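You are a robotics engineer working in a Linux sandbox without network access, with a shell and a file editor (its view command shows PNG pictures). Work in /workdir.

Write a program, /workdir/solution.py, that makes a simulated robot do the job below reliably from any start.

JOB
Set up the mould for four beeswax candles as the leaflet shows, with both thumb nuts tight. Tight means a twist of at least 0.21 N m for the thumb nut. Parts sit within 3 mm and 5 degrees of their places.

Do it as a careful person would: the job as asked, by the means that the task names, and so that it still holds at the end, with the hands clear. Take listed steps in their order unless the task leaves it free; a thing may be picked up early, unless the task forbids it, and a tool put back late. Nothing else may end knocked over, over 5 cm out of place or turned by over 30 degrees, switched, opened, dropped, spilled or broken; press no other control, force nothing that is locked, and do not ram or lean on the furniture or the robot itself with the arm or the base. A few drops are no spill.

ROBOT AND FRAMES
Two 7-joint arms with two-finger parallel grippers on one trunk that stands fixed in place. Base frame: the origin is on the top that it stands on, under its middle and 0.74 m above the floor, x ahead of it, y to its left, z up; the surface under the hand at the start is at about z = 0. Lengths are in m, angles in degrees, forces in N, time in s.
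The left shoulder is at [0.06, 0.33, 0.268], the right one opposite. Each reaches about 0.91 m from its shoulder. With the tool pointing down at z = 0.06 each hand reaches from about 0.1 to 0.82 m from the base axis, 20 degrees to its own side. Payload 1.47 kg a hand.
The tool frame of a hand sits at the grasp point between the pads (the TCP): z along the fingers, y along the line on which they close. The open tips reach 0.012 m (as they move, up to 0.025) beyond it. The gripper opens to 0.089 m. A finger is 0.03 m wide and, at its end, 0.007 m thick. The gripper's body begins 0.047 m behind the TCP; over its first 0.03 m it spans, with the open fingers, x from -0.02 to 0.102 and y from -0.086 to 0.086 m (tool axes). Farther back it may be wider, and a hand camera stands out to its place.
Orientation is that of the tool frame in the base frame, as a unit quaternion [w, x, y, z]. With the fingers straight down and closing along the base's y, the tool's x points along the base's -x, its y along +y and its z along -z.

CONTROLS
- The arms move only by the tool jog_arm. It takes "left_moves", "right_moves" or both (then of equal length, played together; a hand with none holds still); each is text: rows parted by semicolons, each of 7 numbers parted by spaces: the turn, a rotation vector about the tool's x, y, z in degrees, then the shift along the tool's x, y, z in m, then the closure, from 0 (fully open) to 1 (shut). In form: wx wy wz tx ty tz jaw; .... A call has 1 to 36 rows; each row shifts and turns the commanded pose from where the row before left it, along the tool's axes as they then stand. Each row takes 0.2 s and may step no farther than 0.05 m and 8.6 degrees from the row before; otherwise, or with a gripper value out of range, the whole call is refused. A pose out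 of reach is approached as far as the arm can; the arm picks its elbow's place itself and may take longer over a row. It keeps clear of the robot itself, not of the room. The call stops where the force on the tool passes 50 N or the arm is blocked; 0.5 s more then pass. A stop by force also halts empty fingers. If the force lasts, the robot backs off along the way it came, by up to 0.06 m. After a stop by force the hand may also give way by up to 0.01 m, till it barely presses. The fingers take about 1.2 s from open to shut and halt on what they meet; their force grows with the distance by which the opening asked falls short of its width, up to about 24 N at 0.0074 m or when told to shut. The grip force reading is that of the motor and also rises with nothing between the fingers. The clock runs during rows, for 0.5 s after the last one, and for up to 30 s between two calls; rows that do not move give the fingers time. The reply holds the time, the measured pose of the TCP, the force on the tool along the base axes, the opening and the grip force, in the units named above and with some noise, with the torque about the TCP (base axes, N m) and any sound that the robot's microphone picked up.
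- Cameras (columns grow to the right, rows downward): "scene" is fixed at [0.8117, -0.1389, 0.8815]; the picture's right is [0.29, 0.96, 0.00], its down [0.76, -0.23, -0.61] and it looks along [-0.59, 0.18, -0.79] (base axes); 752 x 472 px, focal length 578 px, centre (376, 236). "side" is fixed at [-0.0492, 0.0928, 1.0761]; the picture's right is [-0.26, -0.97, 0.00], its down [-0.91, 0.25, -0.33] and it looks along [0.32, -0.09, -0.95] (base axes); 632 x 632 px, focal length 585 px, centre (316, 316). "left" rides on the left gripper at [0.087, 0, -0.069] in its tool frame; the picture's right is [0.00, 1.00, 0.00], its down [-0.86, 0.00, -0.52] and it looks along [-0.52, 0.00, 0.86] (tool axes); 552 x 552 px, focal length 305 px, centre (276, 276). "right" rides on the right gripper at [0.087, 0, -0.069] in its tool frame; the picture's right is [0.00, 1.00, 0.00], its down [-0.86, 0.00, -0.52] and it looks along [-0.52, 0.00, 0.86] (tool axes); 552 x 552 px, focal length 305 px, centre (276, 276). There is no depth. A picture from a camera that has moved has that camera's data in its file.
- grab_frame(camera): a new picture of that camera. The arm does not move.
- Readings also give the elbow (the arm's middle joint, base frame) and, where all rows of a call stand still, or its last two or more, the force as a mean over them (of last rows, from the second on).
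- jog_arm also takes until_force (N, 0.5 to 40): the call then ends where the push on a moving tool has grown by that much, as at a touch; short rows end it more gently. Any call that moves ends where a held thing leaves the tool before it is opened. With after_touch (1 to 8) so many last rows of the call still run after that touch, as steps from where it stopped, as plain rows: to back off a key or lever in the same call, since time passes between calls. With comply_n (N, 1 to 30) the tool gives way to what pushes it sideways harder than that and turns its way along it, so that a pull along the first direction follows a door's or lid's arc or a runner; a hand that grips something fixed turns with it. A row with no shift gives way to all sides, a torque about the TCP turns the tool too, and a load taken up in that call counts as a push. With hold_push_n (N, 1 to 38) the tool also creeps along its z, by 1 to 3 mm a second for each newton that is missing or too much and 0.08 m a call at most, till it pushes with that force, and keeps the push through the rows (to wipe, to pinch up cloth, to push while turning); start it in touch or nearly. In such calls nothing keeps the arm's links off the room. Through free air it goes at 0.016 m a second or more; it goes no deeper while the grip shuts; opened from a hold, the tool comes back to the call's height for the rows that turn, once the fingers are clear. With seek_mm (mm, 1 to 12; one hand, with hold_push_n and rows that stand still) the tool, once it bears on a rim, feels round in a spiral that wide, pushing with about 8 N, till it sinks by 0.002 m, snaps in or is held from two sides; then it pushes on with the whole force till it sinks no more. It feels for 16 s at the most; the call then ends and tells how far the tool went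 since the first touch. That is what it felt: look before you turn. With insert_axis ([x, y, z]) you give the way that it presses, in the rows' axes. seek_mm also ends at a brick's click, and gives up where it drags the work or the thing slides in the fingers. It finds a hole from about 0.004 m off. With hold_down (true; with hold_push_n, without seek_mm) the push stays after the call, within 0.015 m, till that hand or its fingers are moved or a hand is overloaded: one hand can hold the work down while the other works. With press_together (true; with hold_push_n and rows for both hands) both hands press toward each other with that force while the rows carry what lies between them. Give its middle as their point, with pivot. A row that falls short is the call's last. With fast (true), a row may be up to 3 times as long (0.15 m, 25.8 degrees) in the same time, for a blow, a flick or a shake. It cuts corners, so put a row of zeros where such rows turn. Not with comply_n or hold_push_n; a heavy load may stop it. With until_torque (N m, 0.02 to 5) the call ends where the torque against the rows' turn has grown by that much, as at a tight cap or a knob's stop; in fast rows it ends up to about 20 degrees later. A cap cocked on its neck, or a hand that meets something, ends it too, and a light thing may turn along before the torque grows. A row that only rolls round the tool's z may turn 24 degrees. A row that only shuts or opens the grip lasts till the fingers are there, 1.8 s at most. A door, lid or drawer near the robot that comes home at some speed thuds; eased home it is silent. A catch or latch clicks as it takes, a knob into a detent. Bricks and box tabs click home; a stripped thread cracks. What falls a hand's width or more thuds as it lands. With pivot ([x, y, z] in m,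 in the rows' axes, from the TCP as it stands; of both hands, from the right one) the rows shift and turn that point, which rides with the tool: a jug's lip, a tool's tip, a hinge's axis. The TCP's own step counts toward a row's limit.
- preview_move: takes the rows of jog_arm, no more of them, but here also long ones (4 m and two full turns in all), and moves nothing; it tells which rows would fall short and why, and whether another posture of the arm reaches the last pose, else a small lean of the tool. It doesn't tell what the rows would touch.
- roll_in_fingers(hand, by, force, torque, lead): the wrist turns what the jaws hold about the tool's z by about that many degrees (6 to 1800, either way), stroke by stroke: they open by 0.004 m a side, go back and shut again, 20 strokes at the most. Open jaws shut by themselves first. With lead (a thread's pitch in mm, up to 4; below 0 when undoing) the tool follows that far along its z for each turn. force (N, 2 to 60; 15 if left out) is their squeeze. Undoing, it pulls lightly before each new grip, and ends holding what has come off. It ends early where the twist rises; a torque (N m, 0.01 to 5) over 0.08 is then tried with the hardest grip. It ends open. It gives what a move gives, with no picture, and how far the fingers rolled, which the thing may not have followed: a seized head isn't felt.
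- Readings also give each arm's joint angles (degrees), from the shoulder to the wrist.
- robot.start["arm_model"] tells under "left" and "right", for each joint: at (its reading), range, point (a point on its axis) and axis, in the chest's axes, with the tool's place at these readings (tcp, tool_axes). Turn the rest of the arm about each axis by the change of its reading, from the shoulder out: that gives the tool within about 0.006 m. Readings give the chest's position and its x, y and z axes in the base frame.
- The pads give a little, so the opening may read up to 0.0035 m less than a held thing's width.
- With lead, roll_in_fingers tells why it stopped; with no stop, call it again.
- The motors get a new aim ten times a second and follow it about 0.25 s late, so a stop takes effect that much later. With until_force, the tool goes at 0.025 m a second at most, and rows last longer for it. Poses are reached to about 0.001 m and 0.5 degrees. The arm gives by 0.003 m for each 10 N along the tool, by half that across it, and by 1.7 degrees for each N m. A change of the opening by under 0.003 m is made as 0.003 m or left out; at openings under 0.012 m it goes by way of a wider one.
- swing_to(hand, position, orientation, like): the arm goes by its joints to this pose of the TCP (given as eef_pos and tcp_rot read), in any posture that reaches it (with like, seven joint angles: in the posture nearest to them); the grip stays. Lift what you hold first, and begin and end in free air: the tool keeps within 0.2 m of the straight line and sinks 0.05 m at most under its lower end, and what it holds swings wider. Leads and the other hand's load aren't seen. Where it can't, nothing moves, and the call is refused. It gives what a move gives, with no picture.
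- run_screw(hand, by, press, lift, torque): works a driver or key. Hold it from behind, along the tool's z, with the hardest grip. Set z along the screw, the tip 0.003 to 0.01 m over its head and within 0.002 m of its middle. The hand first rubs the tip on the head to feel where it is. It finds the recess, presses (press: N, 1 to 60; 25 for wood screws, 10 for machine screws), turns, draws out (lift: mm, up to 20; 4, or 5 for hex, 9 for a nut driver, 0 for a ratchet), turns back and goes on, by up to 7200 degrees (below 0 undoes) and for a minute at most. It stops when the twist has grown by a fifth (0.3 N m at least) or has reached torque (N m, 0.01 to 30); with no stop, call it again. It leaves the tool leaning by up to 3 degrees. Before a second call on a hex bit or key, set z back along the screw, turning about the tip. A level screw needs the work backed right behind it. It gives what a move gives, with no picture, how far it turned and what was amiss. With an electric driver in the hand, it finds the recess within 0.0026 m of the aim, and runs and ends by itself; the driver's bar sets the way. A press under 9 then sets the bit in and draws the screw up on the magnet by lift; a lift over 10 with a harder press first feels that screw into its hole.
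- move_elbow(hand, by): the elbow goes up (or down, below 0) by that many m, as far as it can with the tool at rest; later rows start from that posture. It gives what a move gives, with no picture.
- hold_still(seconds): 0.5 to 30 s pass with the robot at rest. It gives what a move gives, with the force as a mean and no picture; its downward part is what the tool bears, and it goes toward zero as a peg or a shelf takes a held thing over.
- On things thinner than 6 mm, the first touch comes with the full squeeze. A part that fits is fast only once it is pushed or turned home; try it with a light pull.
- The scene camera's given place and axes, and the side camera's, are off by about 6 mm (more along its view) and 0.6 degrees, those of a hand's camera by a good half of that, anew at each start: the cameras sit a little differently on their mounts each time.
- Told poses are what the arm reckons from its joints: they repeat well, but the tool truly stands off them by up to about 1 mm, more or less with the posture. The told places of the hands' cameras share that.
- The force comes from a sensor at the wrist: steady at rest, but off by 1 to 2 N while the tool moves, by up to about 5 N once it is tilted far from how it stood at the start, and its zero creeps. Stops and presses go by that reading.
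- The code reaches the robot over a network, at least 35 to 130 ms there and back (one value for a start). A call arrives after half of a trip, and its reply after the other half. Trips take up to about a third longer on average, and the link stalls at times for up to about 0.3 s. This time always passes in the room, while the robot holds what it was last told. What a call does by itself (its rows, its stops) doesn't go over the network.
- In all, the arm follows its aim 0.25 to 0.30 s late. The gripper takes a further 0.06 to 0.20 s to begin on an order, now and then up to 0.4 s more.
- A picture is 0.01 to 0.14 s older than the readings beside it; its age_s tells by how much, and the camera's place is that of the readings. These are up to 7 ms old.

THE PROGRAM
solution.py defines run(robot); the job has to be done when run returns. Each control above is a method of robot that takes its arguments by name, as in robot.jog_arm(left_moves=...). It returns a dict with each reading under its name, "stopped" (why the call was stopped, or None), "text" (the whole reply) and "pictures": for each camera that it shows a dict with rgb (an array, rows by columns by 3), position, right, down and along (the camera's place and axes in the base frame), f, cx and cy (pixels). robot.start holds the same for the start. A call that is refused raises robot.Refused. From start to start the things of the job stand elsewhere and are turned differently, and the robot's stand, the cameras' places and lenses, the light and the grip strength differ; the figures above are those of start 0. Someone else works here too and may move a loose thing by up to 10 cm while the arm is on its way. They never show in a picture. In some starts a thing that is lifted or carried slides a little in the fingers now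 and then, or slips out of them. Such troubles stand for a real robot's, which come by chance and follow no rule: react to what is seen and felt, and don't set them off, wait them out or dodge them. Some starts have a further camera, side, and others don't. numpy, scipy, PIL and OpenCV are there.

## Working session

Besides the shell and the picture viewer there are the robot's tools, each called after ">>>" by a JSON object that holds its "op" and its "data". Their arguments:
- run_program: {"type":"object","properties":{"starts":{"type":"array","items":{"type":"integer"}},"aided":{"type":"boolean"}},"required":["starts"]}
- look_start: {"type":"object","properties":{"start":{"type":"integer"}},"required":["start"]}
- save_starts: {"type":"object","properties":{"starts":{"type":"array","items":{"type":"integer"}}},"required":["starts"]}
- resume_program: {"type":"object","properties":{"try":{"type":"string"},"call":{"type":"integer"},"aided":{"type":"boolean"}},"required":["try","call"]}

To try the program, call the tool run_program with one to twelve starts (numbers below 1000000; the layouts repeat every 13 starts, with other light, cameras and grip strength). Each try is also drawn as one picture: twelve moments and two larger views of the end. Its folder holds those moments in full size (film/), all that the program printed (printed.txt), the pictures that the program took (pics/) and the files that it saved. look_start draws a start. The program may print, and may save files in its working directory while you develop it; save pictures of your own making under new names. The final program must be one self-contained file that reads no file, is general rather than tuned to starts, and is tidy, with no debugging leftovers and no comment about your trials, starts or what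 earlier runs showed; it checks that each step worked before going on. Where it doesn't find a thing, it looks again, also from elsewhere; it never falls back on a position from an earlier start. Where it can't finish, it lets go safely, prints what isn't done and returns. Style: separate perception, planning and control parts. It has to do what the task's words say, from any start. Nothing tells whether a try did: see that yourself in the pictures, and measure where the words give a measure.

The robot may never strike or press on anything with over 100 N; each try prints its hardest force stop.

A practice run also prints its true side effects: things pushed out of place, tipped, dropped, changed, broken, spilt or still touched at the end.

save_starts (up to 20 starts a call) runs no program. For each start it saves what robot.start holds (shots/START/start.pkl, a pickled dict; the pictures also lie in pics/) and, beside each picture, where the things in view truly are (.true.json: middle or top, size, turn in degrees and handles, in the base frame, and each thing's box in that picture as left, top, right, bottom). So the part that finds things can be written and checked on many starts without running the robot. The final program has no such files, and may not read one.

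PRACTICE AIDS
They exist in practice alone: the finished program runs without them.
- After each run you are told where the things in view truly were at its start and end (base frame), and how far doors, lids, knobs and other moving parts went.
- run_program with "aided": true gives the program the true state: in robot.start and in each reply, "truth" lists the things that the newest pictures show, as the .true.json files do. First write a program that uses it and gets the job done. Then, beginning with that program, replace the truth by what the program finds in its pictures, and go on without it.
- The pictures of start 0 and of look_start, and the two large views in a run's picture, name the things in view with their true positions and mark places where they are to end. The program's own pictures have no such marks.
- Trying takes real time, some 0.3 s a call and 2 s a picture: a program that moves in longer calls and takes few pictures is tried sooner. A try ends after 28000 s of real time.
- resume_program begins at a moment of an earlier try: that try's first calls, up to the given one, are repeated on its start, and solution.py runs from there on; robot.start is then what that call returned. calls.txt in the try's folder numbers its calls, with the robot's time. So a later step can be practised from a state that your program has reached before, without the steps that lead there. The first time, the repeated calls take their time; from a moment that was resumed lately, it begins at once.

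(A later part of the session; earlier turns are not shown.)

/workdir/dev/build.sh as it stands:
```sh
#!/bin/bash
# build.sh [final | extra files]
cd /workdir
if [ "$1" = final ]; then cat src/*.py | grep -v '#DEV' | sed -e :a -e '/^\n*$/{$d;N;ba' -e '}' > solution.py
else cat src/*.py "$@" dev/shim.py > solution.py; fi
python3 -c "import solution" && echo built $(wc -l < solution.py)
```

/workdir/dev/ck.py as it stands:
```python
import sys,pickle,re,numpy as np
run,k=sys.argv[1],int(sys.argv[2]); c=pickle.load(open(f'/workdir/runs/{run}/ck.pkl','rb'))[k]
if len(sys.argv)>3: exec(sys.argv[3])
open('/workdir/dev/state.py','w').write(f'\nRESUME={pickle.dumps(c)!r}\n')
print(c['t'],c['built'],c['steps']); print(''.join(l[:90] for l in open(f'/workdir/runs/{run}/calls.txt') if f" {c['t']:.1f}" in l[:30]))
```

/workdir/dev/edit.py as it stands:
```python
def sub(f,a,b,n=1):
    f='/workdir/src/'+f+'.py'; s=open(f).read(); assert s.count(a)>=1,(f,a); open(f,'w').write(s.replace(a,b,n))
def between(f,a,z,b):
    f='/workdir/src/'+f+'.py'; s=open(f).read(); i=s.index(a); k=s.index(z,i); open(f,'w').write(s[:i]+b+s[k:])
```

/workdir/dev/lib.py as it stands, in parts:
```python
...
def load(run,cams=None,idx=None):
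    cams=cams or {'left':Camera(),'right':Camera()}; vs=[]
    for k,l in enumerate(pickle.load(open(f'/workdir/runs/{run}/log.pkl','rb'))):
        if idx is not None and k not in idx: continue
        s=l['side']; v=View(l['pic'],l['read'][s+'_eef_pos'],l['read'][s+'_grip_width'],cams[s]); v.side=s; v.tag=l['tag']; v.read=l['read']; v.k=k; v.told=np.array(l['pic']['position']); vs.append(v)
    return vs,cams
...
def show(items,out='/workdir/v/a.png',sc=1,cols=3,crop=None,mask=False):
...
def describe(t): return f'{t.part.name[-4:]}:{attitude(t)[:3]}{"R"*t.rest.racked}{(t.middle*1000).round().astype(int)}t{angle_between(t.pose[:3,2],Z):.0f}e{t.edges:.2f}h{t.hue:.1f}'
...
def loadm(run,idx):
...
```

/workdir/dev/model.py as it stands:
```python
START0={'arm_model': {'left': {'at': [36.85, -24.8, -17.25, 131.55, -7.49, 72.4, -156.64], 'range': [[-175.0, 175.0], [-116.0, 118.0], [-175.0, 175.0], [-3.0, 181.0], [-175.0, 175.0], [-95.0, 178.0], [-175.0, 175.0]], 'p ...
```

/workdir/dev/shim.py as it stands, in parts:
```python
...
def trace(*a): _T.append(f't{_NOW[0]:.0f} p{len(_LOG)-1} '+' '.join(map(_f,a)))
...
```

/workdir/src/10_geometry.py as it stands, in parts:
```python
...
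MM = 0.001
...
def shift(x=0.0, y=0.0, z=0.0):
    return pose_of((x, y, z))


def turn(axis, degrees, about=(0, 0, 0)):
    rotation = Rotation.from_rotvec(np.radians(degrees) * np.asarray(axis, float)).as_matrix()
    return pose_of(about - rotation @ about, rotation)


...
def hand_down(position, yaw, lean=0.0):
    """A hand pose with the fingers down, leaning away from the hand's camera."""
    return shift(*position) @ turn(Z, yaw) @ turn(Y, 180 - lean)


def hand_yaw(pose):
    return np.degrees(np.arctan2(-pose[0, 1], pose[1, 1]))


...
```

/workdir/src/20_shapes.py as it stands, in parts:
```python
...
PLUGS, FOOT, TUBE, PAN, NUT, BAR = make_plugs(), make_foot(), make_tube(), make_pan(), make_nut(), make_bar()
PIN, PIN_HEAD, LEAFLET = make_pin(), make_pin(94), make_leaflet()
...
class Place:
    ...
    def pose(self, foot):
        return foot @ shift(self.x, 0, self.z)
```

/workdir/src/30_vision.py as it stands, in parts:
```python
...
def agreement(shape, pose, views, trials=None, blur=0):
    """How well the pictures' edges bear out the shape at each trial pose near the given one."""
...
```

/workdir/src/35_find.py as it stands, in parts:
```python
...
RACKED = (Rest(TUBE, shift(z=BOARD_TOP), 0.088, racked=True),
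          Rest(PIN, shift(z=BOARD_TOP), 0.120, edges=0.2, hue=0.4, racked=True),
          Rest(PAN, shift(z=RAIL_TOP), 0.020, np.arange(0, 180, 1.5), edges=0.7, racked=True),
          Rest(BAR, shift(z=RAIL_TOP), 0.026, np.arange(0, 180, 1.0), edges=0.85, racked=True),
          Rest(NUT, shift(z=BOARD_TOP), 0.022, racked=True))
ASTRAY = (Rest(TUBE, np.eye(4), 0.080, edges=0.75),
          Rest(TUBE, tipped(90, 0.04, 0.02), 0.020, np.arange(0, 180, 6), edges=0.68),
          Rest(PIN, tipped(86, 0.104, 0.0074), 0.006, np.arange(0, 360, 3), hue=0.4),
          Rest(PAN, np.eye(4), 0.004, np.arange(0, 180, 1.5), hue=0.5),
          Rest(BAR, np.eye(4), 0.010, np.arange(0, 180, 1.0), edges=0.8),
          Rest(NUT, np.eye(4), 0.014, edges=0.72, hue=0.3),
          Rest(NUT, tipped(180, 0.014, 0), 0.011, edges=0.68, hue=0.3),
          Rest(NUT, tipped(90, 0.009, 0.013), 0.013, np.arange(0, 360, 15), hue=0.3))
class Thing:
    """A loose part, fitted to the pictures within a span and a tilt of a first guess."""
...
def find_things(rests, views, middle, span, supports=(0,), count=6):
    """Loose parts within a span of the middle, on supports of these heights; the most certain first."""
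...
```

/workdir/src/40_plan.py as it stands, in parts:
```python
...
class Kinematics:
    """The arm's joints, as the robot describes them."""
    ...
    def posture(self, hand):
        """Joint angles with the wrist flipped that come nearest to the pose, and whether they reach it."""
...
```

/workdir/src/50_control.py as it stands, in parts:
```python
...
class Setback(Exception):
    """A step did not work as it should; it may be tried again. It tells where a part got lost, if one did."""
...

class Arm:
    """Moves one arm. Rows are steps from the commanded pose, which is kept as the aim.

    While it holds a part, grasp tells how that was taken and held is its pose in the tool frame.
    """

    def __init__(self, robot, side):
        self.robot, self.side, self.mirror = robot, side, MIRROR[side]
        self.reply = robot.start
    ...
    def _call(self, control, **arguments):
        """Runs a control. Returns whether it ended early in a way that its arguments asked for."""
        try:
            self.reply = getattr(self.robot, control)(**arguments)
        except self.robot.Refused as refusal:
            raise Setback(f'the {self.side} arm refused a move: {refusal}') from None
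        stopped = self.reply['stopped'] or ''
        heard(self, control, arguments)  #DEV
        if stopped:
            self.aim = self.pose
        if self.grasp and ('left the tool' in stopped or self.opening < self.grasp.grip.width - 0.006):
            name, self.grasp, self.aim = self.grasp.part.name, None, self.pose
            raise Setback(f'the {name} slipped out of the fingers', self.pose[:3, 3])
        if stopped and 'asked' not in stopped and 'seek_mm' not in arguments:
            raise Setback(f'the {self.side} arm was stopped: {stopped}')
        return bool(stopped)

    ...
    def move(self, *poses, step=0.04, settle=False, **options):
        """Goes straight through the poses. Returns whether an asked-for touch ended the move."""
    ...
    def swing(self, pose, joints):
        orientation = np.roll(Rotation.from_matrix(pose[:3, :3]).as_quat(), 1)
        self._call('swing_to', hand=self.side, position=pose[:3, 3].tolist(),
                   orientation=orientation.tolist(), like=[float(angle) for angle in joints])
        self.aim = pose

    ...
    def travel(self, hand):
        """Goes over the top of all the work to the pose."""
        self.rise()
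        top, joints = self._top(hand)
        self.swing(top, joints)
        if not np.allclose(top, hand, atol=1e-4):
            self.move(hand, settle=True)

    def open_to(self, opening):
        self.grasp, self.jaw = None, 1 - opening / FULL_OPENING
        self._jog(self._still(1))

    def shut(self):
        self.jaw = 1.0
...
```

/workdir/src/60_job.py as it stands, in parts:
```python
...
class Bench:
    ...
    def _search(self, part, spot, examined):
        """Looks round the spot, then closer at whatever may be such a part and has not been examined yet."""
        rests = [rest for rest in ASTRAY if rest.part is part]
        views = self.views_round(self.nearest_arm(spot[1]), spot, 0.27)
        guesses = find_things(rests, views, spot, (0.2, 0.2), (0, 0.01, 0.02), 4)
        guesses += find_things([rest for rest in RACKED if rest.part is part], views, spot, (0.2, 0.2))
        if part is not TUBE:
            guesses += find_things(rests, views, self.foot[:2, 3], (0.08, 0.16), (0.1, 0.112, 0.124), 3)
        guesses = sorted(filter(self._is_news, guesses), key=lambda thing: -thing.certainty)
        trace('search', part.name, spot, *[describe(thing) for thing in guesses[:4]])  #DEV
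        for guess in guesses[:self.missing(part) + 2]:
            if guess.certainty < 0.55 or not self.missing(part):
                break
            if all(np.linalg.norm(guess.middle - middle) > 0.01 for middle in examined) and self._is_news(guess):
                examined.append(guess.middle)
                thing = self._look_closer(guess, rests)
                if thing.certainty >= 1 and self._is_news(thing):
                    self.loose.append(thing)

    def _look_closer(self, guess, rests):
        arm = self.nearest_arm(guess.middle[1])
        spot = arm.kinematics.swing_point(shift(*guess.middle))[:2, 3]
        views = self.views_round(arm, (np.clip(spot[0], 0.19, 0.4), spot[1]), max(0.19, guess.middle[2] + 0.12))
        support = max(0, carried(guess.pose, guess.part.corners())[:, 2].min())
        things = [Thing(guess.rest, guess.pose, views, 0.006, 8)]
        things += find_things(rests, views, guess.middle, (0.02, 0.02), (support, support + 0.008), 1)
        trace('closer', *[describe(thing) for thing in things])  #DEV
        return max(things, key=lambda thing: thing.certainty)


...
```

```bash
cd /workdir; cut -c1-220 runs/033_start1/trace.txt
```

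```text
t0 p-1 CK 0 5
t287 p2 search thumb nut [0.27 0.25]  nut:uprR[222 222  15]t0e1.01h0.8  nut:upr[221 222  12]t4e1.08h0.8  nut:upr[280 403  21]t5e0.28h0.2  nut:fli[304 223  16]t168e0.28h0.2
t311 p5 closer  nut:uprR[221 221  15]t0e0.81h0.9  nut:fli[221 221  15]t179e0.90h0.8
t311 p5 plan  nut:uprR[221 221  15]t0e0.81h0.9 [left 0.027 0 416 0 False]
t320 p6 see <-1.4 -2.4 0.0|0.0 0.0 0.0> 0.86 0.56 0.86
t323 p7 see <-0.2 -0.3 0.0|0.0 0.0 0.0> 0.64 0.59 0.49
t325 p7 took thumb nut left <220.0 218.5 37.6|84.4 -159.0 -0.0> 27.2 28.2
t332 p8 hold <2.2 0.4 -3.5|0.0 -1.5 0.0> 0.83
t332 p8 mould <0.3 -0.1 0.0|0.0 0.0 0.2> 0.84
t335 p9 hold <0.0 0.0 0.0|-0.0 -0.1 0.0> 0.85
t335 p9 mould <-0.0 0.6 0.0|0.0 0.0 -0.5> 0.79
t337 p9 lined up <0.2 -0.9 21.5|0.1 -0.2 -0.0>
t338 p9 entry True <0.3 -0.6 -14.9|-0.1 -0.2 0.0>
t344 p9 STOP left <236.2 145.5 133.0|179.5 -5.2 1.8> stopped in row 3 (left hand): it sank and bears again, or is held from two sides; the commanded pose is now the measured one
t345 p9 down False -3.3 [-0.5 -0.1 -0.3]
t347 p10 seated thumb nut <-0.0 -0.0 -0.1|0.0 0.0 0.0> 0.32 0.75
t347 p10 SETBACK the thumb nut is not seen at its place
t353 p12 mould <-0.2 -0.3 0.0|0.0 0.0 0.3> 0.87
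t353 p12 seated thumb nut <-0.1 0.0 -0.6|0.0 0.0 0.0> 0.25 0.63
t353 p12 seated thumb nut <-0.1 -0.3 0.5|0.0 0.0 -0.0> -0.06 0.07
t353 p12 CK 1 5
t363 p15 search thumb nut [0.23 0.13]  nut:upr[211 145  31]t19e0.28h0.3  nut:upr[305 221  23]t20e0.32h0.2  nut:lyi[292 308  20]t86e0.07h0.4  nut:uprR[293 300  15]t0e0.13h0.4
t390 p18 search thumb nut [0.31 0.26]  nut:fli[204  69  25]t166e0.26h0.3  nut:upr[184 102  32]t16e0.21h0.4  nut:lyi[285 360  17]t105e0.18h0.2  nut:uprR[274 428  15]t0e0.14h0.3
t413 p21 search thumb nut [0.19 0.02]  nut:lyi[ 290 -190   10]t75e0.55h0.2  nut:lyi[299 223  24]t106e0.15h0.3  nut:upr[ 211 -181   10]t7e0.61h0.1  nut:lyi[ 284 -177   29]t75e0.37h0.2
t435 p24 search thumb nut [0.35 0.02]  nut:lyi[246 140 132]t75e0.34h0.8  nut:fli[ 296 -180   23]t161e0.38h0.3  nut:upr[ 373 -176    7]t16e0.33h0.3  nut:lyi[ 371 -162   26]t103e0.26h0.4
t460 p27 closer  nut:lyi[251 144 130]t84e0.39h0.2  nut:upr[235 148 120]t15e0.44h0.7  nut:lyi[248 136 138]t96e0.17h0.3
t476 p30 search thumb nut [0.47 0.39]  nut:upr[314 226  22]t21e0.33h0.4  nut:upr[387 250   6]t19e0.28h0.4  nut:fli[301 256  10]t163e0.22h0.5  nut:upr[294 327  10]t10e0.14h0.5
t497 p33 search thumb nut [ 0.31 -0.26]  nut:upr[ 281 -291    4]t11e0.67h0.3  nut:upr[ 289 -407    3]t19e0.44h0.8  nut:upr[ 373 -432   24]t21e0.43h0.4  nut:uprR[ 292 -403   15]t0e0.33h0.8
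t520 p36 closer  nut:upr[ 281 -290    7]t1e0.65h0.3  nut:upr[ 280 -290    9]t11e0.68h0.3
t530 p38 SETBACK the right arm refused a move: it found no way there; nothing moved
t538 p40 mould <-0.5 0.2 0.0|0.0 0.0 -0.1> 0.82
t538 p40 seated thumb nut <-0.3 -0.2 -1.3|0.0 0.0 0.0> 0.27 0.63
t538 p40 seated thumb nut <0.1 -0.1 -0.6|0.0 0.0 0.0> -0.05 0.05
t538 p40 CK 2 5
t548 p43 search thumb nut [0.25 0.14]  nut:fli[292 307  24]t165e0.17h0.4  nut:fli[304 221  24]t163e0.31h0.2  nut:fli[302 244   9]t162e0.21h0.2  nut:uprR[291 311  15]t0e0.14h0.4
t574 p46 search thumb nut [0.31 0.25]  nut:lyi[194 104  40]t80e0.33h0.4  nut:upr[303 222  15]t15e0.35h0.2  nut:upr[279 402  14]t16e0.28h0.2  nut:uprR[302 223  15]t0e0.32h0.2
t595 p49 closer  nut:lyi[196 101  33]t71e0.10h0.0  nut:upr[201 124  35]t12e0.15h0.0  nut:lyi[201  92  34]t105e0.11h0.0
t606 p52 search thumb nut [0.18 0.01]  nut:lyi[195 198 134]t75e0.27h0.3  nut:upr[ 210 -181    9]t7e0.64h0.2  nut:upr[ 290 -190    6]t16e0.67h0.1  nut:fli[ 359 -146   30]t162e0.27h0.2
t631 p55 search thumb nut [ 0.34 -0.  ]  nut:upr[ 289 -189    9]t19e0.62h0.3  nut:upr[249 131 123]t13e0.46h0.4  nut:upr[171 201   8]t19e0.38h0.3  nut:lyi[ 369 -159   26]t75e0.30h0.3
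t656 p58 closer  nut:upr[ 289 -191    8]t7e0.69h0.2  nut:upr[ 290 -191    8]t1e0.74h0.2
t672 p61 closer  nut:upr[244 134 130]t21e0.13h0.2  nut:upr[235 145 113]t3e0.49h0.8  nut:lyi[250 140 133]t81e0.18h0.3
t688 p64 search thumb nut [0.47 0.4 ]  nut:upr[314 226  19]t22e0.30h0.4  nut:upr[384 246   1]t9e0.29h0.3  nut:fli[297 265   3]t172e0.17h0.5  nut:upr[315 280  32]t6e0.16h0.5
t707 p67 search thumb nut [ 0.3  -0.25]  nut:upr[ 280 -290    9]t8e0.63h0.3  nut:fli[ 291 -404   14]t166e0.46h0.8  nut:uprR[ 291 -402   15]t0e0.41h0.8  nut:upr[ 375 -438   17]t14e0.47h0.4
t732 p70 closer  nut:upr[ 280 -290    9]t10e0.65h0.3  nut:upr[ 281 -291    8]t1e0.66h0.3
t747 p73 closer  nut:fli[ 293 -402   21]t159e0.24h0.8  nut:fli[ 294 -400   23]t161e0.24h0.7
t762 p76 search thumb nut [ 0.47 -0.39]  nut:fli[ 328 -533   27]t158e0.42h0.6  nut:upr[ 283 -572   14]t15e0.41h0.9  nut:fli[ 329 -439   33]t167e0.34h0.6  nut:lyi[ 301 -411   16]t82e0.28h0.3
t786 p79 closer  nut:fli[ 323 -532   31]t155e0.28h0.3  nut:lyi[ 338 -523   40]t94e0.34h0.4  nut:upr[ 325 -529   22]t21e0.36h0.4
t800 p82 closer  nut:upr[ 284 -572   12]t12e0.35h0.8  nut:upr[ 265 -556   28]t7e0.26h0.9  nut:fli[ 257 -565    6]t163e0.17h0.9  nut:lyi[ 275 -574   16]t107e0.11h0.9
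t800 p82 plan  nut:uprR[200 374  15]t0e1.00h1.0 [left 0.027 0 197 8 False]
t811 p83 see <0.7 -0.7 0.0|0.0 0.0 0.0> 1.05 0.8 1.05
t814 p84 see <0.3 0.0 0.0|0.0 0.0 0.0> 1.01 0.68 1.02
t816 p84 took thumb nut left <203.8 374.4 36.9|176.4 27.0 -12.3> 27.5 27.7
t820 p85 hold <-0.5 0.4 0.2|0.0 -1.0 0.0> 1.17
t820 p85 mould <1.0 -0.5 0.0|0.0 0.0 0.1> 0.81
t822 p86 hold <0.3 0.0 -0.1|0.0 -0.6 0.0> 1.25
t822 p86 mould <-0.4 0.6 0.0|0.0 0.0 -0.3> 0.8
t824 p86 lined up <-0.1 -0.6 21.0|-0.2 -0.1 -0.3>
t826 p86 entry True <-1.4 0.3 -14.1|0.1 -0.1 0.3>
t833 p86 STOP left <235.9 144.5 142.9|-178.7 5.6 10.6> stopped in row 3 (left hand): it sank and bears again, or is held from two sides; the commanded pose is now the measured one
t834 p86 down True 6.3 [-0.8  0.1  1.5]
t837 p87 seated thumb nut <0.3 0.4 -0.8|0.0 0.0 -0.0> 0.18 0.53
t837 p87 SETBACK the thumb nut is not seen at its place
t843 p89 mould <-0.4 -0.2 0.0|0.0 0.0 0.2> 0.84
t843 p89 seated thumb nut <-0.1 -0.1 -0.5|0.0 0.0 -0.0> 0.36 0.65
t843 p89 seated thumb nut <-0.2 -0.1 -0.3|0.0 0.0 0.0> -0.03 0.04
t843 p89 CK 3 5
t853 p92 search thumb nut [0.25 0.15]  nut:fli[181 145  -1]t164e0.28h0.4  nut:fli[292 317  24]t165e0.15h0.4  nut:upr[304 222  20]t16e0.35h0.2  nut:upr[293 326   6]t20e0.13h0.4
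t880 p95 search thumb nut [0.31 0.25]  nut:upr[200  66  34]t20e0.32h0.4  nut:fli[163  98  24]t160e0.27h0.4  nut:fli[242 114 112]t179e0.47h0.2  nut:fli[194  51  22]t171e0.17h0.4
t904 p98 search thumb nut [0.18 0.02]  nut:lyi[ 288 -172   35]t74e0.34h0.2  nut:upr[ 289 -190    6]t4e0.65h0.2  nut:upr[ 210 -180   11]t8e0.54h0.1  nut:upr[227 204  32]t15e0.35h0.2
t926 p101 search thumb nut [0.35 0.  ]  nut:lyi[ 373 -165   17]t104e0.29h0.3  nut:upr[ 291 -187    9]t15e0.63h0.2  nut:upr[ 222 -174   21]t13e0.45h0.2  nut:lyi[ 294 -177   29]t105e0.37h0.2
t951 p104 search thumb nut [0.46 0.41]  nut:upr[316 223  14]t21e0.29h0.4  nut:fli[385 254   9]t163e0.24h0.3  nut:fli[298 266   9]t165e0.16h0.6  nut:uprR[309 264  15]t0e0.15h0.6
t974 p107 search thumb nut [ 0.31 -0.25]  nut:upr[ 291 -406    5]t15e0.57h0.8  nut:upr[ 281 -291    3]t11e0.64h0.3  nut:uprR[ 292 -402   15]t0e0.42h0.7  nut:upr[ 375 -436   19]t19e0.43h0.4
t999 p110 closer  nut:upr[ 290 -405    9]t24e0.22h0.7  nut:fli[ 293 -401   21]t160e0.24h0.8
t1013 p113 closer  nut:upr[ 281 -291    8]t4e0.68h0.3  nut:upr[ 280 -290    9]t11e0.68h0.3  nut:lyi[ 300 -287   15]t97e0.18h0.3
t1028 p116 closer  nut:uprR[ 293 -402   15]t0e0.20h0.7  nut:upr[ 294 -401   22]t22e0.26h0.7
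t1043 p119 closer  nut:upr[ 374 -437   19]t20e0.16h0.1  nut:fli[ 361 -443   27]t170e0.32h0.2
t1058 p122 search thumb nut [ 0.46 -0.41]  nut:fli[ 329 -528   33]t158e0.35h0.4  nut:upr[ 320 -537   14]t21e0.35h0.4  nut:upr[ 287 -409   33]t19e0.34h0.6  nut:uprR[ 284 -571   15]t0e0.26h0.8
t1058 p122 SETBACK no thumb nut was found where the fingers can take it
t1075 p124 mould <1.0 0.2 0.0|0.0 0.0 -0.5> 0.88
t1075 p124 seated thumb nut <0.2 -0.4 0.0|0.0 0.0 0.0> 0.1 0.56
t1075 p124 seated thumb nut <-0.3 0.1 0.9|0.0 0.0 -0.0> 0.06 0.1
t1075 p124 CK 4 5
t1090 p127 search thumb nut [0.24 0.14]  nut:fli[179 146  -1]t162e0.27h0.5  nut:upr[291 325  20]t16e0.17h0.4  nut:upr[293 304  17]t19e0.16h0.3  nut:upr[299 264  14]t16e0.18h0.2
t1116 p130 search thumb nut [0.3  0.26]  nut:fli[166  91  24]t159e0.28h0.4  nut:upr[214  76  34]t18e0.28h0.4  nut:upr[278 409  15]t9e0.31h0.2  nut:upr[243 116 110]t1e0.51h0.1
t1140 p133 search thumb nut [0.18 0.01]  nut:lyi[231 131 138]t76e0.31h0.4  nut:upr[ 288 -177   25]t20e0.46h0.2  nut:upr[ 289 -189    8]t6e0.70h0.2  nut:upr[226 204  33]t16e0.38h0.2
t1162 p136 search thumb nut [0.34 0.02]  nut:upr[ 290 -187    9]t17e0.56h0.3  nut:upr[201 159  23]t22e0.51h0.2  nut:lyi[250 139 142]t99e0.26h0.7  nut:upr[ 222 -172   24]t16e0.47h0.2
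t1189 p139 closer  nut:upr[ 289 -191    7]t6e0.68h0.2  nut:upr[ 290 -191    8]t3e0.73h0.2
t1205 p142 search thumb nut [0.47 0.39]  nut:upr[313 225  19]t22e0.34h0.4  nut:fli[379 249   5]t162e0.28h0.4  nut:upr[301 260   8]t17e0.17h0.5  nut:upr[294 324  11]t15e0.15h0.5
t1226 p145 search thumb nut [ 0.31 -0.26]  nut:upr[ 281 -291    3]t10e0.66h0.3  nut:upr[ 291 -404    9]t6e0.38h0.8  nut:uprR[ 292 -402   15]t0e0.31h0.8  nut:lyi[ 325 -449   40]t69e0.24h0.6
t1251 p148 closer  nut:upr[ 281 -290    6]t2e0.69h0.3  nut:upr[ 281 -290    6]t2e0.70h0.3
t1266 p151 search thumb nut [ 0.46 -0.41]  nut:fli[ 355 -441   17]t161e0.37h0.4  nut:lyi[ 329 -530   36]t79e0.31h0.4  nut:upr[ 287 -409   34]t19e0.35h0.5  nut:upr[ 285 -571   20]t17e0.29h0.9
t1289 p154 closer  nut:fli[ 356 -440   23]t153e0.26h0.4  nut:fli[ 356 -442   27]t161e0.23h0.4  nut:lyi[ 369 -441   11]t79e0.08h0.3
t1289 p154 SETBACK no thumb nut was found where the fingers can take it
t1298 p156 mould <-0.7 -0.6 0.0|0.0 0.0 0.5> 0.86
t1298 p156 seated thumb nut <0.3 -0.5 -0.2|0.0 0.0 0.0> 0.36 0.67
t1298 p156 seated thumb nut <-0.4 0.2 -0.1|0.0 0.0 0.0> -0.03 0.05
t1298 p156 CK 5 5
t1308 p159 search thumb nut [0.24 0.15]  nut:fli[182 141  -1]t163e0.28h0.4  nut:upr[294 329   3]t21e0.13h0.3  nut:upr[304 222  20]t17e0.35h0.1  nut:uprR[289 326  15]t0e0.14h0.4
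t1335 p162 search thumb nut [0.29 0.24]  nut:upr[205 148  -1]t16e0.34h0.4  nut:fli[211  79  24]t175e0.28h0.4  nut:upr[200  61  24]t21e0.27h0.4  nut:lyi[241 152 141]t91e0.23h0.7
t1359 p165 search thumb nut [0.19 0.  ]  nut:fli[ 370 -158   14]t164e0.62h0.2  nut:upr[ 355 -154   30]t17e0.55h0.2  nut:upr[ 211 -181   10]t9e0.63h0.1  nut:lyi[ 290 -191    9]t74e0.50h0.1
t1380 p168 search thumb nut [0.34 0.01]  nut:upr[ 288 -192    4]t21e0.61h0.2  nut:upr[ 295 -181   21]t19e0.40h0.3  nut:lyi[ 372 -163   16]t106e0.34h0.3  nut:lyi[251 136 144]t105e0.20h0.6
t1406 p171 search thumb nut [0.45 0.41]  nut:upr[313 226  20]t22e0.31h0.4  nut:fli[381 249  10]t159e0.24h0.4  nut:uprR[314 229  15]t0e0.24h0.5  nut:lyi[279 178 144]t80e0.27h0.2
t1429 p174 search thumb nut [ 0.29 -0.24]  nut:upr[ 279 -290    9]t15e0.65h0.3  nut:uprR[ 316 -398   15]t0e0.32h0.7  nut:upr[ 350 -395   31]t15e0.36h0.6  nut:upr[ 315 -408    6]t18e0.33h0.6
t1452 p177 closer  nut:upr[ 280 -290    8]t13e0.66h0.3  nut:upr[ 280 -290    8]t13e0.66h0.3
t1467 p180 search thumb nut [ 0.46 -0.41]  nut:fli[ 329 -534   28]t159e0.37h0.5  nut:upr[ 252 -555   32]t12e0.36h0.7  nut:upr[ 287 -408   34]t20e0.36h0.6  nut:upr[ 282 -575   14]t16e0.31h0.9
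t1467 p180 SETBACK no thumb nut was found where the fingers can take it
t1485 p182 mould <0.0 0.0 0.0|0.0 0.0 0.0> 0.85
t1485 p182 seated thumb nut <0.3 -0.0 0.6|0.0 0.0 -0.0> 0.4 0.65
t1485 p182 seated thumb nut <0.1 -0.0 -0.8|0.0 0.0 0.0> -0 0.03
t1485 p182 CK 6 5
t1495 p185 search thumb nut [0.24 0.16]  nut:fli[182 139  -1]t162e0.31h0.4  nut:upr[286 350  14]t12e0.19h0.4  nut:upr[304 221  20]t16e0.36h0.2  nut:uprR[287 348  15]t0e0.15h0.4
t1522 p188 search thumb nut [0.3  0.26]  nut:lyi[222 132 111]t96e0.33h0.6  nut:upr[205  72  34]t15e0.31h0.3  nut:upr[166  91  25]t21e0.29h0.4  nut:lyi[242 142 145]t111e0.23h0.6
t1546 p191 search thumb nut [0.19 0.01]  nut:lyi[233 130 139]t80e0.30h0.5  nut:upr[222 206  35]t21e0.37h0.2  nut:lyi[ 289 -186   17]t76e0.44h0.2  nut:upr[ 210 -182    9]t8e0.64h0.2
t1567 p194 search thumb nut [0.35 0.02]  nut:upr[223 146 104]t14e0.59h0.7  nut:upr[ 292 -183   13]t14e0.48h0.3  nut:upr[184 157  14]t19e0.38h0.4  nut:upr[ 371 -177    6]t20e0.36h0.4
t1591 p197 closer  nut:upr[227 144 107]t16e0.43h0.7  nut:upr[234 146 119]t6e0.75h1.0
t1610 p200 closer  nut:upr[ 289 -189    9]t11e0.54h0.2  nut:upr[ 290 -191    8]t4e0.73h0.2  nut:lyi[ 293 -183   31]t80e0.16h0.2
t1626 p203 search thumb nut [0.47 0.4 ]  nut:fli[378 245   3]t159e0.35h0.3  nut:upr[314 227  21]t22e0.31h0.4  nut:upr[305 277  20]t17e0.17h0.5  nut:upr[295 268   0]t17e0.16h0.5
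t1645 p206 search thumb nut [ 0.31 -0.25]  nut:fli[ 290 -406    2]t158e0.65h0.7  nut:upr[ 280 -290    9]t8e0.57h0.3  nut:uprR[ 290 -403   15]t0e0.38h0.7  nut:upr[ 375 -434   22]t20e0.41h0.5
t1670 p209 closer  nut:fli[ 293 -412   -5]t165e0.15h0.8  nut:fli[ 293 -401   21]t160e0.25h0.7
t1684 p212 closer  nut:upr[ 280 -291    8]t10e0.66h0.3  nut:upr[ 280 -291    8]t8e0.66h0.3
t1699 p215 closer  nut:uprR[ 293 -404   15]t0e0.19h0.8  nut:fli[ 294 -401   23]t162e0.26h0.8
t1714 p218 closer  nut:upr[ 374 -439   18]t25e0.22h0.0  nut:fli[ 355 -444   20]t164e0.26h0.3
t1728 p221 search thumb nut [ 0.46 -0.39]  nut:upr[ 325 -532   25]t21e0.48h0.4  nut:upr[ 287 -408   34]t17e0.35h0.5  nut:upr[ 273 -508    2]t19e0.34h0.5  nut:upr[ 285 -571   18]t14e0.30h0.9
t1750 p224 closer  nut:upr[ 323 -532   19]t21e0.33h0.3  nut:lyi[ 338 -523   39]t94e0.28h0.4  nut:upr[ 325 -531   24]t11e0.33h0.4
t1750 p224 SETBACK no thumb nut was found where the fingers can take it
t1759 p226 mould <0.0 -0.6 0.0|0.0 0.0 -0.1> 0.86
t1759 p226 seated thumb nut <0.0 -0.1 0.1|0.0 0.0 -0.0> 0.35 0.63
t1759 p226 seated thumb nut <-0.2 -0.0 -0.9|0.0 0.0 -0.0> -0.05 0.05
t1759 p226 CK 7 5
t1769 p229 search thumb nut [0.24 0.15]  nut:lyi[237 140 144]t79e0.34h0.6  nut:fli[182 142  -1]t159e0.26h0.4  nut:upr[287 348  24]t16e0.19h0.3  nut:upr[304 222  22]t18e0.32h0.2
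t1794 p232 closer  nut:lyi[237 138 143]t82e0.27h0.6  nut:upr[238 145 129]t4e0.46h0.9
t1808 p235 search thumb nut [0.31 0.26]  nut:fli[215  74  33]t168e0.28h0.4  nut:upr[165  86  28]t15e0.29h0.3  nut:fli[143  76   0]t159e0.24h0.4  nut:upr[240 114 106]t1e0.51h0.2
t1831 p238 search thumb nut [0.18 0.02]  nut:upr[ 290 -190    6]t6e0.69h0.2  nut:fli[ 289 -180   24]t160e0.41h0.2  nut:upr[228 204  31]t16e0.36h0.2  nut:upr[ 210 -181    9]t7e0.57h0.1
t1851 p241 search thumb nut [0.36 0.02]  nut:upr[ 370 -175    9]t17e0.30h0.4  nut:upr[ 222 -173   21]t15e0.45h0.2  nut:upr[ 297 -180   20]t20e0.38h0.3  nut:upr[ 376 -161   32]t17e0.25h0.4
t1875 p244 search thumb nut [0.45 0.41]  nut:upr[313 225  18]t20e0.31h0.4  nut:fli[381 252   9]t159e0.26h0.4  nut:upr[299 274   8]t17e0.20h0.5  nut:uprR[315 227  15]t0e0.23h0.5
t1898 p247 search thumb nut [ 0.31 -0.24]  nut:upr[ 280 -290    8]t4e0.67h0.3  nut:upr[ 375 -434   22]t20e0.44h0.5  nut:uprR[ 317 -398   15]t0e0.32h0.6  nut:upr[ 315 -405   11]t21e0.32h0.6
t1920 p250 closer  nut:upr[ 281 -290    6]t5e0.69h0.3  nut:upr[ 281 -290    5]t5e0.69h0.3  nut:lyi[ 298 -288   17]t103e0.12h0.3
t1935 p253 closer  nut:upr[ 373 -437   21]t23e0.20h0.1  nut:fli[ 356 -444   20]t166e0.27h0.4
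t1950 p256 search thumb nut [ 0.45 -0.39]  nut:fli[ 329 -534   27]t159e0.37h0.5  nut:upr[ 333 -429   34]t21e0.29h0.5  nut:upr[ 285 -563   32]t17e0.26h0.8  nut:upr[ 278 -409   20]t18e0.25h0.5
t1950 p256 SETBACK no thumb nut was found where the fingers can take it
```

```bash
cd /workdir; cat > dev/q6.py <<'E'
exec(open('/workdir/dev/lib.py').read()); exec(open('/workdir/dev/model.py').read())
U=ASTRAY[5]
for run,idx,xy in (('033_start1',[3,4,5],(221,221)),('033_start1',[6],(221,221)),('033_start1',[6,7],(221,221)),('033_start1',[83],(200,374)),('033_start1',[83,84],(200,374)),('026_start2',[42],(221,275)),('026_start2',[42,43],(221,275)),('026_start2',[47],(212,375)),('026_start2',[47,48],(212,375))):
    vs=loadm(run,idx); a=Thing(U,shift(xy[0]*MM,xy[1]*MM,0.008),vs,0.006,5); b=Thing(U,a.pose@turn(Y,180,0.009*Z),vs,0.003,3)
    print(run,idx,describe(a),describe(b))
L=pickle.load(open('/workdir/runs/033_start1/log.pkl','rb'))
for k in (36,37,38): print(L[k]['read']['right_eef_pos'],L[k]['read']['right_joint angles'])
K=Kinematics(START0,'right'); print(K.low,K.high); print(K.posture(hand_down(L[38]['read']['right_eef_pos'],-90)))
E
python3 dev/q6.py
```

```text
033_start1 [3, 4, 5]  nut:upr[221 221  11]t3e0.92h0.8  nut:fli[221 221  15]t179e0.90h0.8
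033_start1 [6]  nut:upr[220 220  13]t1e0.90h0.5  nut:fli[220 220  17]t179e0.98h0.5
033_start1 [6, 7]  nut:upr[221 221  11]t1e0.85h0.6  nut:fli[221 220  16]t179e0.90h0.6
033_start1 [83]  nut:upr[201 373  16]t1e1.08h0.8  nut:fli[201 373  20]t178e0.59h0.8
033_start1 [83, 84]  nut:upr[200 373  14]t2e1.06h0.7  nut:fli[200 373  19]t178e0.59h0.7
026_start2 [42]  nut:upr[223 274  17]t1e1.18h0.7  nut:fli[223 274  21]t179e0.66h0.7
026_start2 [42, 43]  nut:upr[222 274  16]t1e1.14h0.4  nut:fli[223 274  20]t179e0.66h0.4
026_start2 [47]  nut:upr[214 374  17]t1e1.18h0.8  nut:fli[214 374  21]t179e0.67h0.8
026_start2 [47, 48]  nut:upr[213 374  16]t1e1.16h0.6  nut:fli[214 374  20]t179e0.66h0.6
[0.2815, -0.2908, 0.1898] [-101.2, 29.8, 130.1, 141.4, 154.1, -61.5, 136.1]
[0.2889, -0.4065, 0.1902] [-120.5, 31.9, 122.7, 138.8, 150.3, -62.9, -159.1]
[0.2892, -0.4066, 0.1902] [-122.2, 30.1, 123.4, 138.5, 151.6, -62.2, -70.7]
[-173. -114. -173.   -1. -173.  -93. -173.] [173. 116. 173. 179. 173. 176. 173.]
(array([-127.169,   26.25 ,  125.47 ,  137.851,  155.549,  -60.509,  103.914]), True)
```

```bash
cd /workdir; python3 - <<'E'
exec(open('/workdir/dev/edit.py').read())
sub('35_find',"edges=0.72, hue=0.3)","edges=0.8, hue=0.3)")
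sub('35_find',"0.011, edges=0.68, hue=0.3)","0.011, edges=0.65, hue=0.3)")
sub('60_job','''        guesses += find_things([rest for rest in RACKED if rest.part is part], views, spot, (0.2, 0.2))
''','''        guesses += find_things([rest for rest in RACKED if rest.part is part is PIN], views, spot, (0.2, 0.2))
''')
sub('50_control','''class Arm:''','''class Refusal(Setback):
    """The robot would not make a move."""


class Arm:''')
sub('50_control',"raise Setback(f'the {self.side} arm refused","raise Refusal(f'the {self.side} arm refused")
sub('50_control','''        self.swing(top, joints)
        if not''','''        try:
            self.swing(top, joints)
        except Refusal:
            for yaw in (hand_yaw(self.aim), hand_yaw(top)):
                detour = hand_down((0.38, 0.2 * self.mirror, 0.3), yaw)
                trace('DETOUR', detour)  #DEV
                self.swing(detour, self.kinematics.posture(detour)[0])
            self.swing(top, joints)
        if not''')
sub('60_job',"*[describe(thing) for thing in guesses[:4]]","*[describe(thing) for thing in guesses[:2]]")
sub('60_job',"trace('closer', *[describe(thing) for thing in things])","trace('closer', *[describe(thing) for thing in sorted(things, key=lambda t: -t.certainty)[:2]])")
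E
cat > dev/t.sh <<'E'
#!/bin/bash
# compact trace: t.sh RUN [from-pattern] [max lines]
sed -n "/${2:-.}/,\$p" /workdir/runs/$1/trace.txt | grep -v " see \| seated \| down True\| lined up\| entry False\| foot \| mould <\| bar <\| hold \| stock \| miss \|plan.*R\[.*\] *$\| took \|it sank\| nut 1" | cut -c1-170 | head -${3:-40}
E
python3 dev/ck.py 029_start1 6 "c['last']=np.array([0.262,0.257,0.19])"; echo "STOP_AFTER=4; TRIES=3" > dev/f.py; dev/build.sh dev/state.py dev/f.py
```

```text
276.6 [0, 1, 2, 3, 4] 5
193 276.6 s swing_to

built 1757
```

>>> {"op": "resume_program", "data": {"try": "029_start1", "call": 193}}

```text
start 1: the program ran to its end; ended at 1171 s after 330 calls; force stops 0; side effects: none; picture: runs/034_start1/film.png
truly, at the start (base frame, m): mould foot middle [0.228, 0.031, 0.063], turned -93.0 degrees; mould tube middle [0.21, -0.184, 0.048], turned -95.0 degrees; wick pin middle [0.361, -0.172, 0.065], turned -95.0 degrees; mould tube middle [0.202, -0.284, 0.048], turned -95.0 degrees; wick pin middle [0.357, -0.222, 0.065], turned -95.0 degrees; mould tube middle [0.289, -0.191, 0.048], turned -95.0 degrees; wick pin middle [0.352, -0.271, 0.065], turned -95.0 degrees; mould tube middle [0.281, -0.29, 0.048], turned -95.0 degrees; wick pin middle [0.349, -0.321, 0.065], turned -95.0 degrees; pouring pan middle [0.338, 0.341, 0.025], turned -83.0 degrees; wick bar middle [0.267, 0.331, 0.021], turned -83.0 degrees; thumb nut middle [0.201, 0.373, 0.015], turned -83.0 degrees; thumb nut middle [0.214, 0.274, 0.015], turned -83.0 degrees; mould leaflet middle [0.579, 0.012, 0.133], turned -82.0 degrees; mould tube board middle [0.27, -0.239, 0.027], turned -95.0 degrees; mould pan board middle [0.279, 0.333, 0.008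], turned -83.0 degrees
truly, at the end (base frame, m): mould foot middle [0.228, 0.031, 0.063], turned -93.0 degrees; mould tube middle [0.226, 0.007, 0.056], turned 128.0 degrees; wick pin middle [0.361, -0.172, 0.065], turned -95.0 degrees; mould tube middle [0.224, -0.041, 0.056], turned 154.0 degrees; wick pin middle [0.357, -0.222, 0.065], turned -95.0 degrees; mould tube middle [0.231, 0.103, 0.056], turned 135.0 degrees; wick pin middle [0.352, -0.271, 0.065], turned -95.0 degrees; mould tube middle [0.229, 0.055, 0.056], turned 162.0 degrees; wick pin middle [0.349, -0.321, 0.065], turned -95.0 degrees; pouring pan middle [0.227, 0.032, 0.105], turned -93.0 degrees; wick bar middle [0.267, 0.331, 0.021], turned -83.0 degrees; thumb nut middle [0.234, 0.145, 0.114], turned -104.0 degrees; thumb nut middle [0.354, -0.017, 0.013], turned -150.0 degrees; yellow t-shirt middle [0.287, -0.485, 0.033], its own corners (two of the hem, then the upper outer ends) [[0.29, -0.551, 0.002], [0.292, -0.495, 0.001], [0.385, -0.457, 0.001], [0.209, -0.543, 0.006]], the middle of its top edge [0.293, -0.403, 0.002], 20% lying open; mould pan board middle [0.279, 0.333, 0.008], turned -83.0 degrees; mould tube board middle [0.27, -0.239, 0.027], turned -95.0 degrees
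Setback: the thumb nut slipped out of the fingers.
Setback: the thumb nut slipped out of the fingers.
Setback: no thumb nut was found where the fingers can take it.
Stopped because no thumb nut was found where the fingers can take it. Not done: put the thumb nuts on.
end t 1170.6
```

```bash
cd /workdir; dev/t.sh 034_start1 . 30
```

```text
t0 p-1 CK 0 5
t287 p2 search thumb nut [0.27 0.25]  nut:fli[221 222  17]t176e0.93h0.8  nut:upr[280 398  20]t15e0.25h0.2
t311 p5 closer  nut:fli[221 221  15]t178e0.90h0.8  nut:fli[221 221  15]t179e0.90h0.8
t311 p5 plan  nut:fli[221 221  15]t178e0.90h0.8 [left 0.027 0 206 20 True]
t358 p10 search thumb nut [0.35 0.02]  nut:fli[368  26  20]t164e0.37h0.6  nut:fli[ 297 -180   24]t160e0.38h0.3
t384 p13 closer  nut:fli[364  25  18]t167e0.36h0.8  nut:fli[368  23  17]t157e0.34h0.7
t398 p16 search thumb nut [0.36 0.02]  nut:fli[368  25  13]t163e0.35h0.5  nut:fli[ 372 -176    6]t164e0.28h0.4
t422 p19 search thumb nut [0.19 0.02]  nut:lyi[356  25  26]t97e0.36h0.6  nut:lyi[ 290 -189   11]t75e0.58h0.2
t443 p22 closer  nut:fli[360  24  19]t175e0.38h0.7  nut:lyi[349  25  32]t89e0.23h0.5
t457 p25 search thumb nut [0.3  0.26]  nut:fli[279 405  20]t165e0.24h0.2  nut:fli[301 221  14]t165e0.26h0.1
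t483 p28 search thumb nut [ 0.31 -0.26]  nut:upr[ 280 -291    3]t12e0.62h0.3  nut:upr[ 291 -406    2]t16e0.43h0.8
t506 p31 closer  nut:upr[ 281 -290    7]t0e0.67h0.3  nut:upr[ 281 -290    7]t1e0.68h0.3
t518 p34 search thumb nut [0.47 0.39]  nut:upr[323 234  32]t21e0.34h0.4  nut:fli[380 250   6]t162e0.26h0.4
t542 p37 search thumb nut [ 0.47 -0.41]  nut:fli[ 328 -533   28]t160e0.34h0.5  nut:fli[ 277 -406   29]t159e0.31h0.7
t580 p42 CK 1 6
t597 p45 search thumb nut [0.25 0.38]  nut:lyi[235 163 126]t105e0.38h0.3  nut:lyi[236 184 138]t102e0.32h0.3
t620 p48 closer  nut:fli[234 145 118]t177e0.65h0.9  nut:lyi[238 163 128]t110e0.24h0.4
t635 p51 search thumb nut [0.29 0.25]  nut:upr[358  41  28]t21e0.43h0.5  nut:upr[207  73  34]t16e0.32h0.3
t661 p54 search thumb nut [0.45 0.39]  nut:fli[319 227  23]t158e0.25h0.4  nut:fli[380 247   7]t159e0.22h0.3
t683 p57 search thumb nut [0.2  0.01]  nut:lyi[362  27  13]t90e0.51h0.8  nut:lyi[ 288 -184   20]t76e0.49h0.2
t703 p60 closer  nut:lyi[362  26  13]t90e0.69h0.9  nut:fli[361  25  19]t175e0.37h0.8
t703 p60 plan  nut:lyi[362  26  13]t90e0.69h0.9 [left 0.027 0.013 0 24 True]
t716 p62 DETOUR <380.0 200.0 300.0|-124.4 130.1 0.0>
t719 p62 DETOUR <380.0 200.0 300.0|-123.9 130.6 0.0>
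t744 p65 search thumb nut [0.37 0.02]  nut:upr[362  26   9]t10e1.20h0.9  nut:upr[223 145 101]t14e0.54h0.5
t769 p68 closer  nut:upr[363  26   8]t8e1.15h0.9  nut:upr[363  25   8]t4e1.12h0.9
t769 p68 plan  nut:upr[363  26   8]t8e1.15h0.9 [left 0.027 0 135 0 False]
t792 p70 STOP left <364.4 21.5 162.2|-165.1 68.7 0.5> stopped in row 5 (left hand): the held thing left the tool; the commanded pose is now the measured one
t792 p70 SETBACK the thumb nut slipped out of the fingers
t800 p72 CK 2 6
```

```bash
cd /workdir; grep -n "set down\|took\|STOP\| hold" runs/034_start1/trace.txt | cut -c1-140; dev/t.sh 034_start1 "CK 2" 12; cat > dev/q7.py <<'E'
exec(open('/workdir/dev/lib.py').read())
vs=loadm('034_start1',[8,9,10,11,12,13,58,59,60,61,62,63])
rest=ASTRAY[7]
best=max((Thing(rest,shift(0.362,0.026)@turn(Z,y)@shift(x=0.002)@rest.pose,vs[3:9],0.004,5) for y in range(0,360,30)),key=lambda t:t.edges); print(describe(best),best.pose[:3,2])
print([round(agreement(NUT,best.pose,[v]),2) for v in vs])
show([(v,[(NUT,best.pose)]) for v in vs],sc=2.5,cols=6,crop=90)
E
python3 dev/q7.py
```

```text
7:t329 p7 took thumb nut left <230.0 224.7 37.5|168.3 39.2 -32.0> 26 28.0
8:t340 p7 set down True <-3.2 0.5 1.5|-0.2 -0.3 0.0> <362.9 47.6 23.7|81.2 -85.8 56.4>
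23:t566 p39 took thumb nut left <204.2 374.6 36.8|176.2 27.0 -12.5> 27.5 27.8
24:t570 p40 hold <-0.0 0.4 0.6|-0.0 -1.4 0.0> 1.22
26:t573 p41 hold <0.3 0.0 -0.2|-0.0 -0.3 0.0> 1.26
43:t714 p62 took thumb nut left <360.8 7.7 32.1|-110.8 115.9 24.1> 26 27.2
46:t726 p62 set down True <0.5 0.0 -0.1|-0.1 -0.0 -0.2> <363.5 43.2 25.2|83.9 -88.3 54.3>
52:t790 p70 took thumb nut left <363.8 21.9 32.1|-165.0 68.4 1.1> 25.7 27.8
53:t792 p70 STOP left <364.4 21.5 162.2|-165.1 68.7 0.5> stopped in row 5 (left hand): the held thing left the tool; the commanded pose is n
64:t858 p80 took thumb nut left <367.3 -11.5 31.6|160.7 59.9 -29.8> 26 27.9
65:t859 p80 STOP left <367.3 -11.2 128.1|160.5 59.9 -29.8> stopped in row 4 (left hand): the held thing left the tool; the commanded pose is
t800 p72 CK 2 6
t810 p75 search thumb nut [0.38 0.04]  nut:fli[358 -18   7]t179e0.85h0.9  nut:lyi[ 373 -148   26]t97e0.27h0.3
t837 p78 closer  nut:fli[358 -19   8]t173e0.95h0.9  nut:fli[358 -19   6]t176e0.90h0.9
t837 p78 plan  nut:fli[358 -19   8]t173e0.95h0.9 [left 0.027 0 221 20 True]
t859 p80 STOP left <367.3 -11.2 128.1|160.5 59.9 -29.8> stopped in row 4 (left hand): the held thing left the tool; the commanded pose is now the measured one
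t859 p80 SETBACK the thumb nut slipped out of the fingers
t866 p82 CK 3 6
t880 p85 search thumb nut [ 0.37 -0.01]  nut:fli[356 -19  19]t164e0.43h0.7  nut:fli[ 372 -155   33]t173e0.42h0.4
t906 p88 closer  nut:lyi[353 -16  16]t97e0.41h0.9  nut:fli[358 -19  17]t158e0.38h0.7
t921 p91 closer  nut:lyi[ 372 -169   35]t75e0.27h0.4  nut:fli[ 378 -153   27]t172e0.18h0.2
t938 p94 search thumb nut [0.36 0.01]  nut:fli[238 138 127]t169e0.61h0.4  nut:fli[359 -15  21]t159e0.41h0.7
t962 p97 closer  nut:fli[234 146 118]t178e0.63h0.9  nut:fli[234 144 121]t176e0.50h1.0
 nut:lyi[362  26  13]t90e0.71h0.8 [-0.04  -0.999 -0.006]
[np.float64(0.43), np.float64(0.52), np.float64(0.58), np.float64(0.56), np.float64(0.69), np.float64(0.64), np.float64(0.55), np.float64(0.72), np.float64(0.68), np.float64(0.91), np.float64(0.86), np.float64(-0.06)]
```

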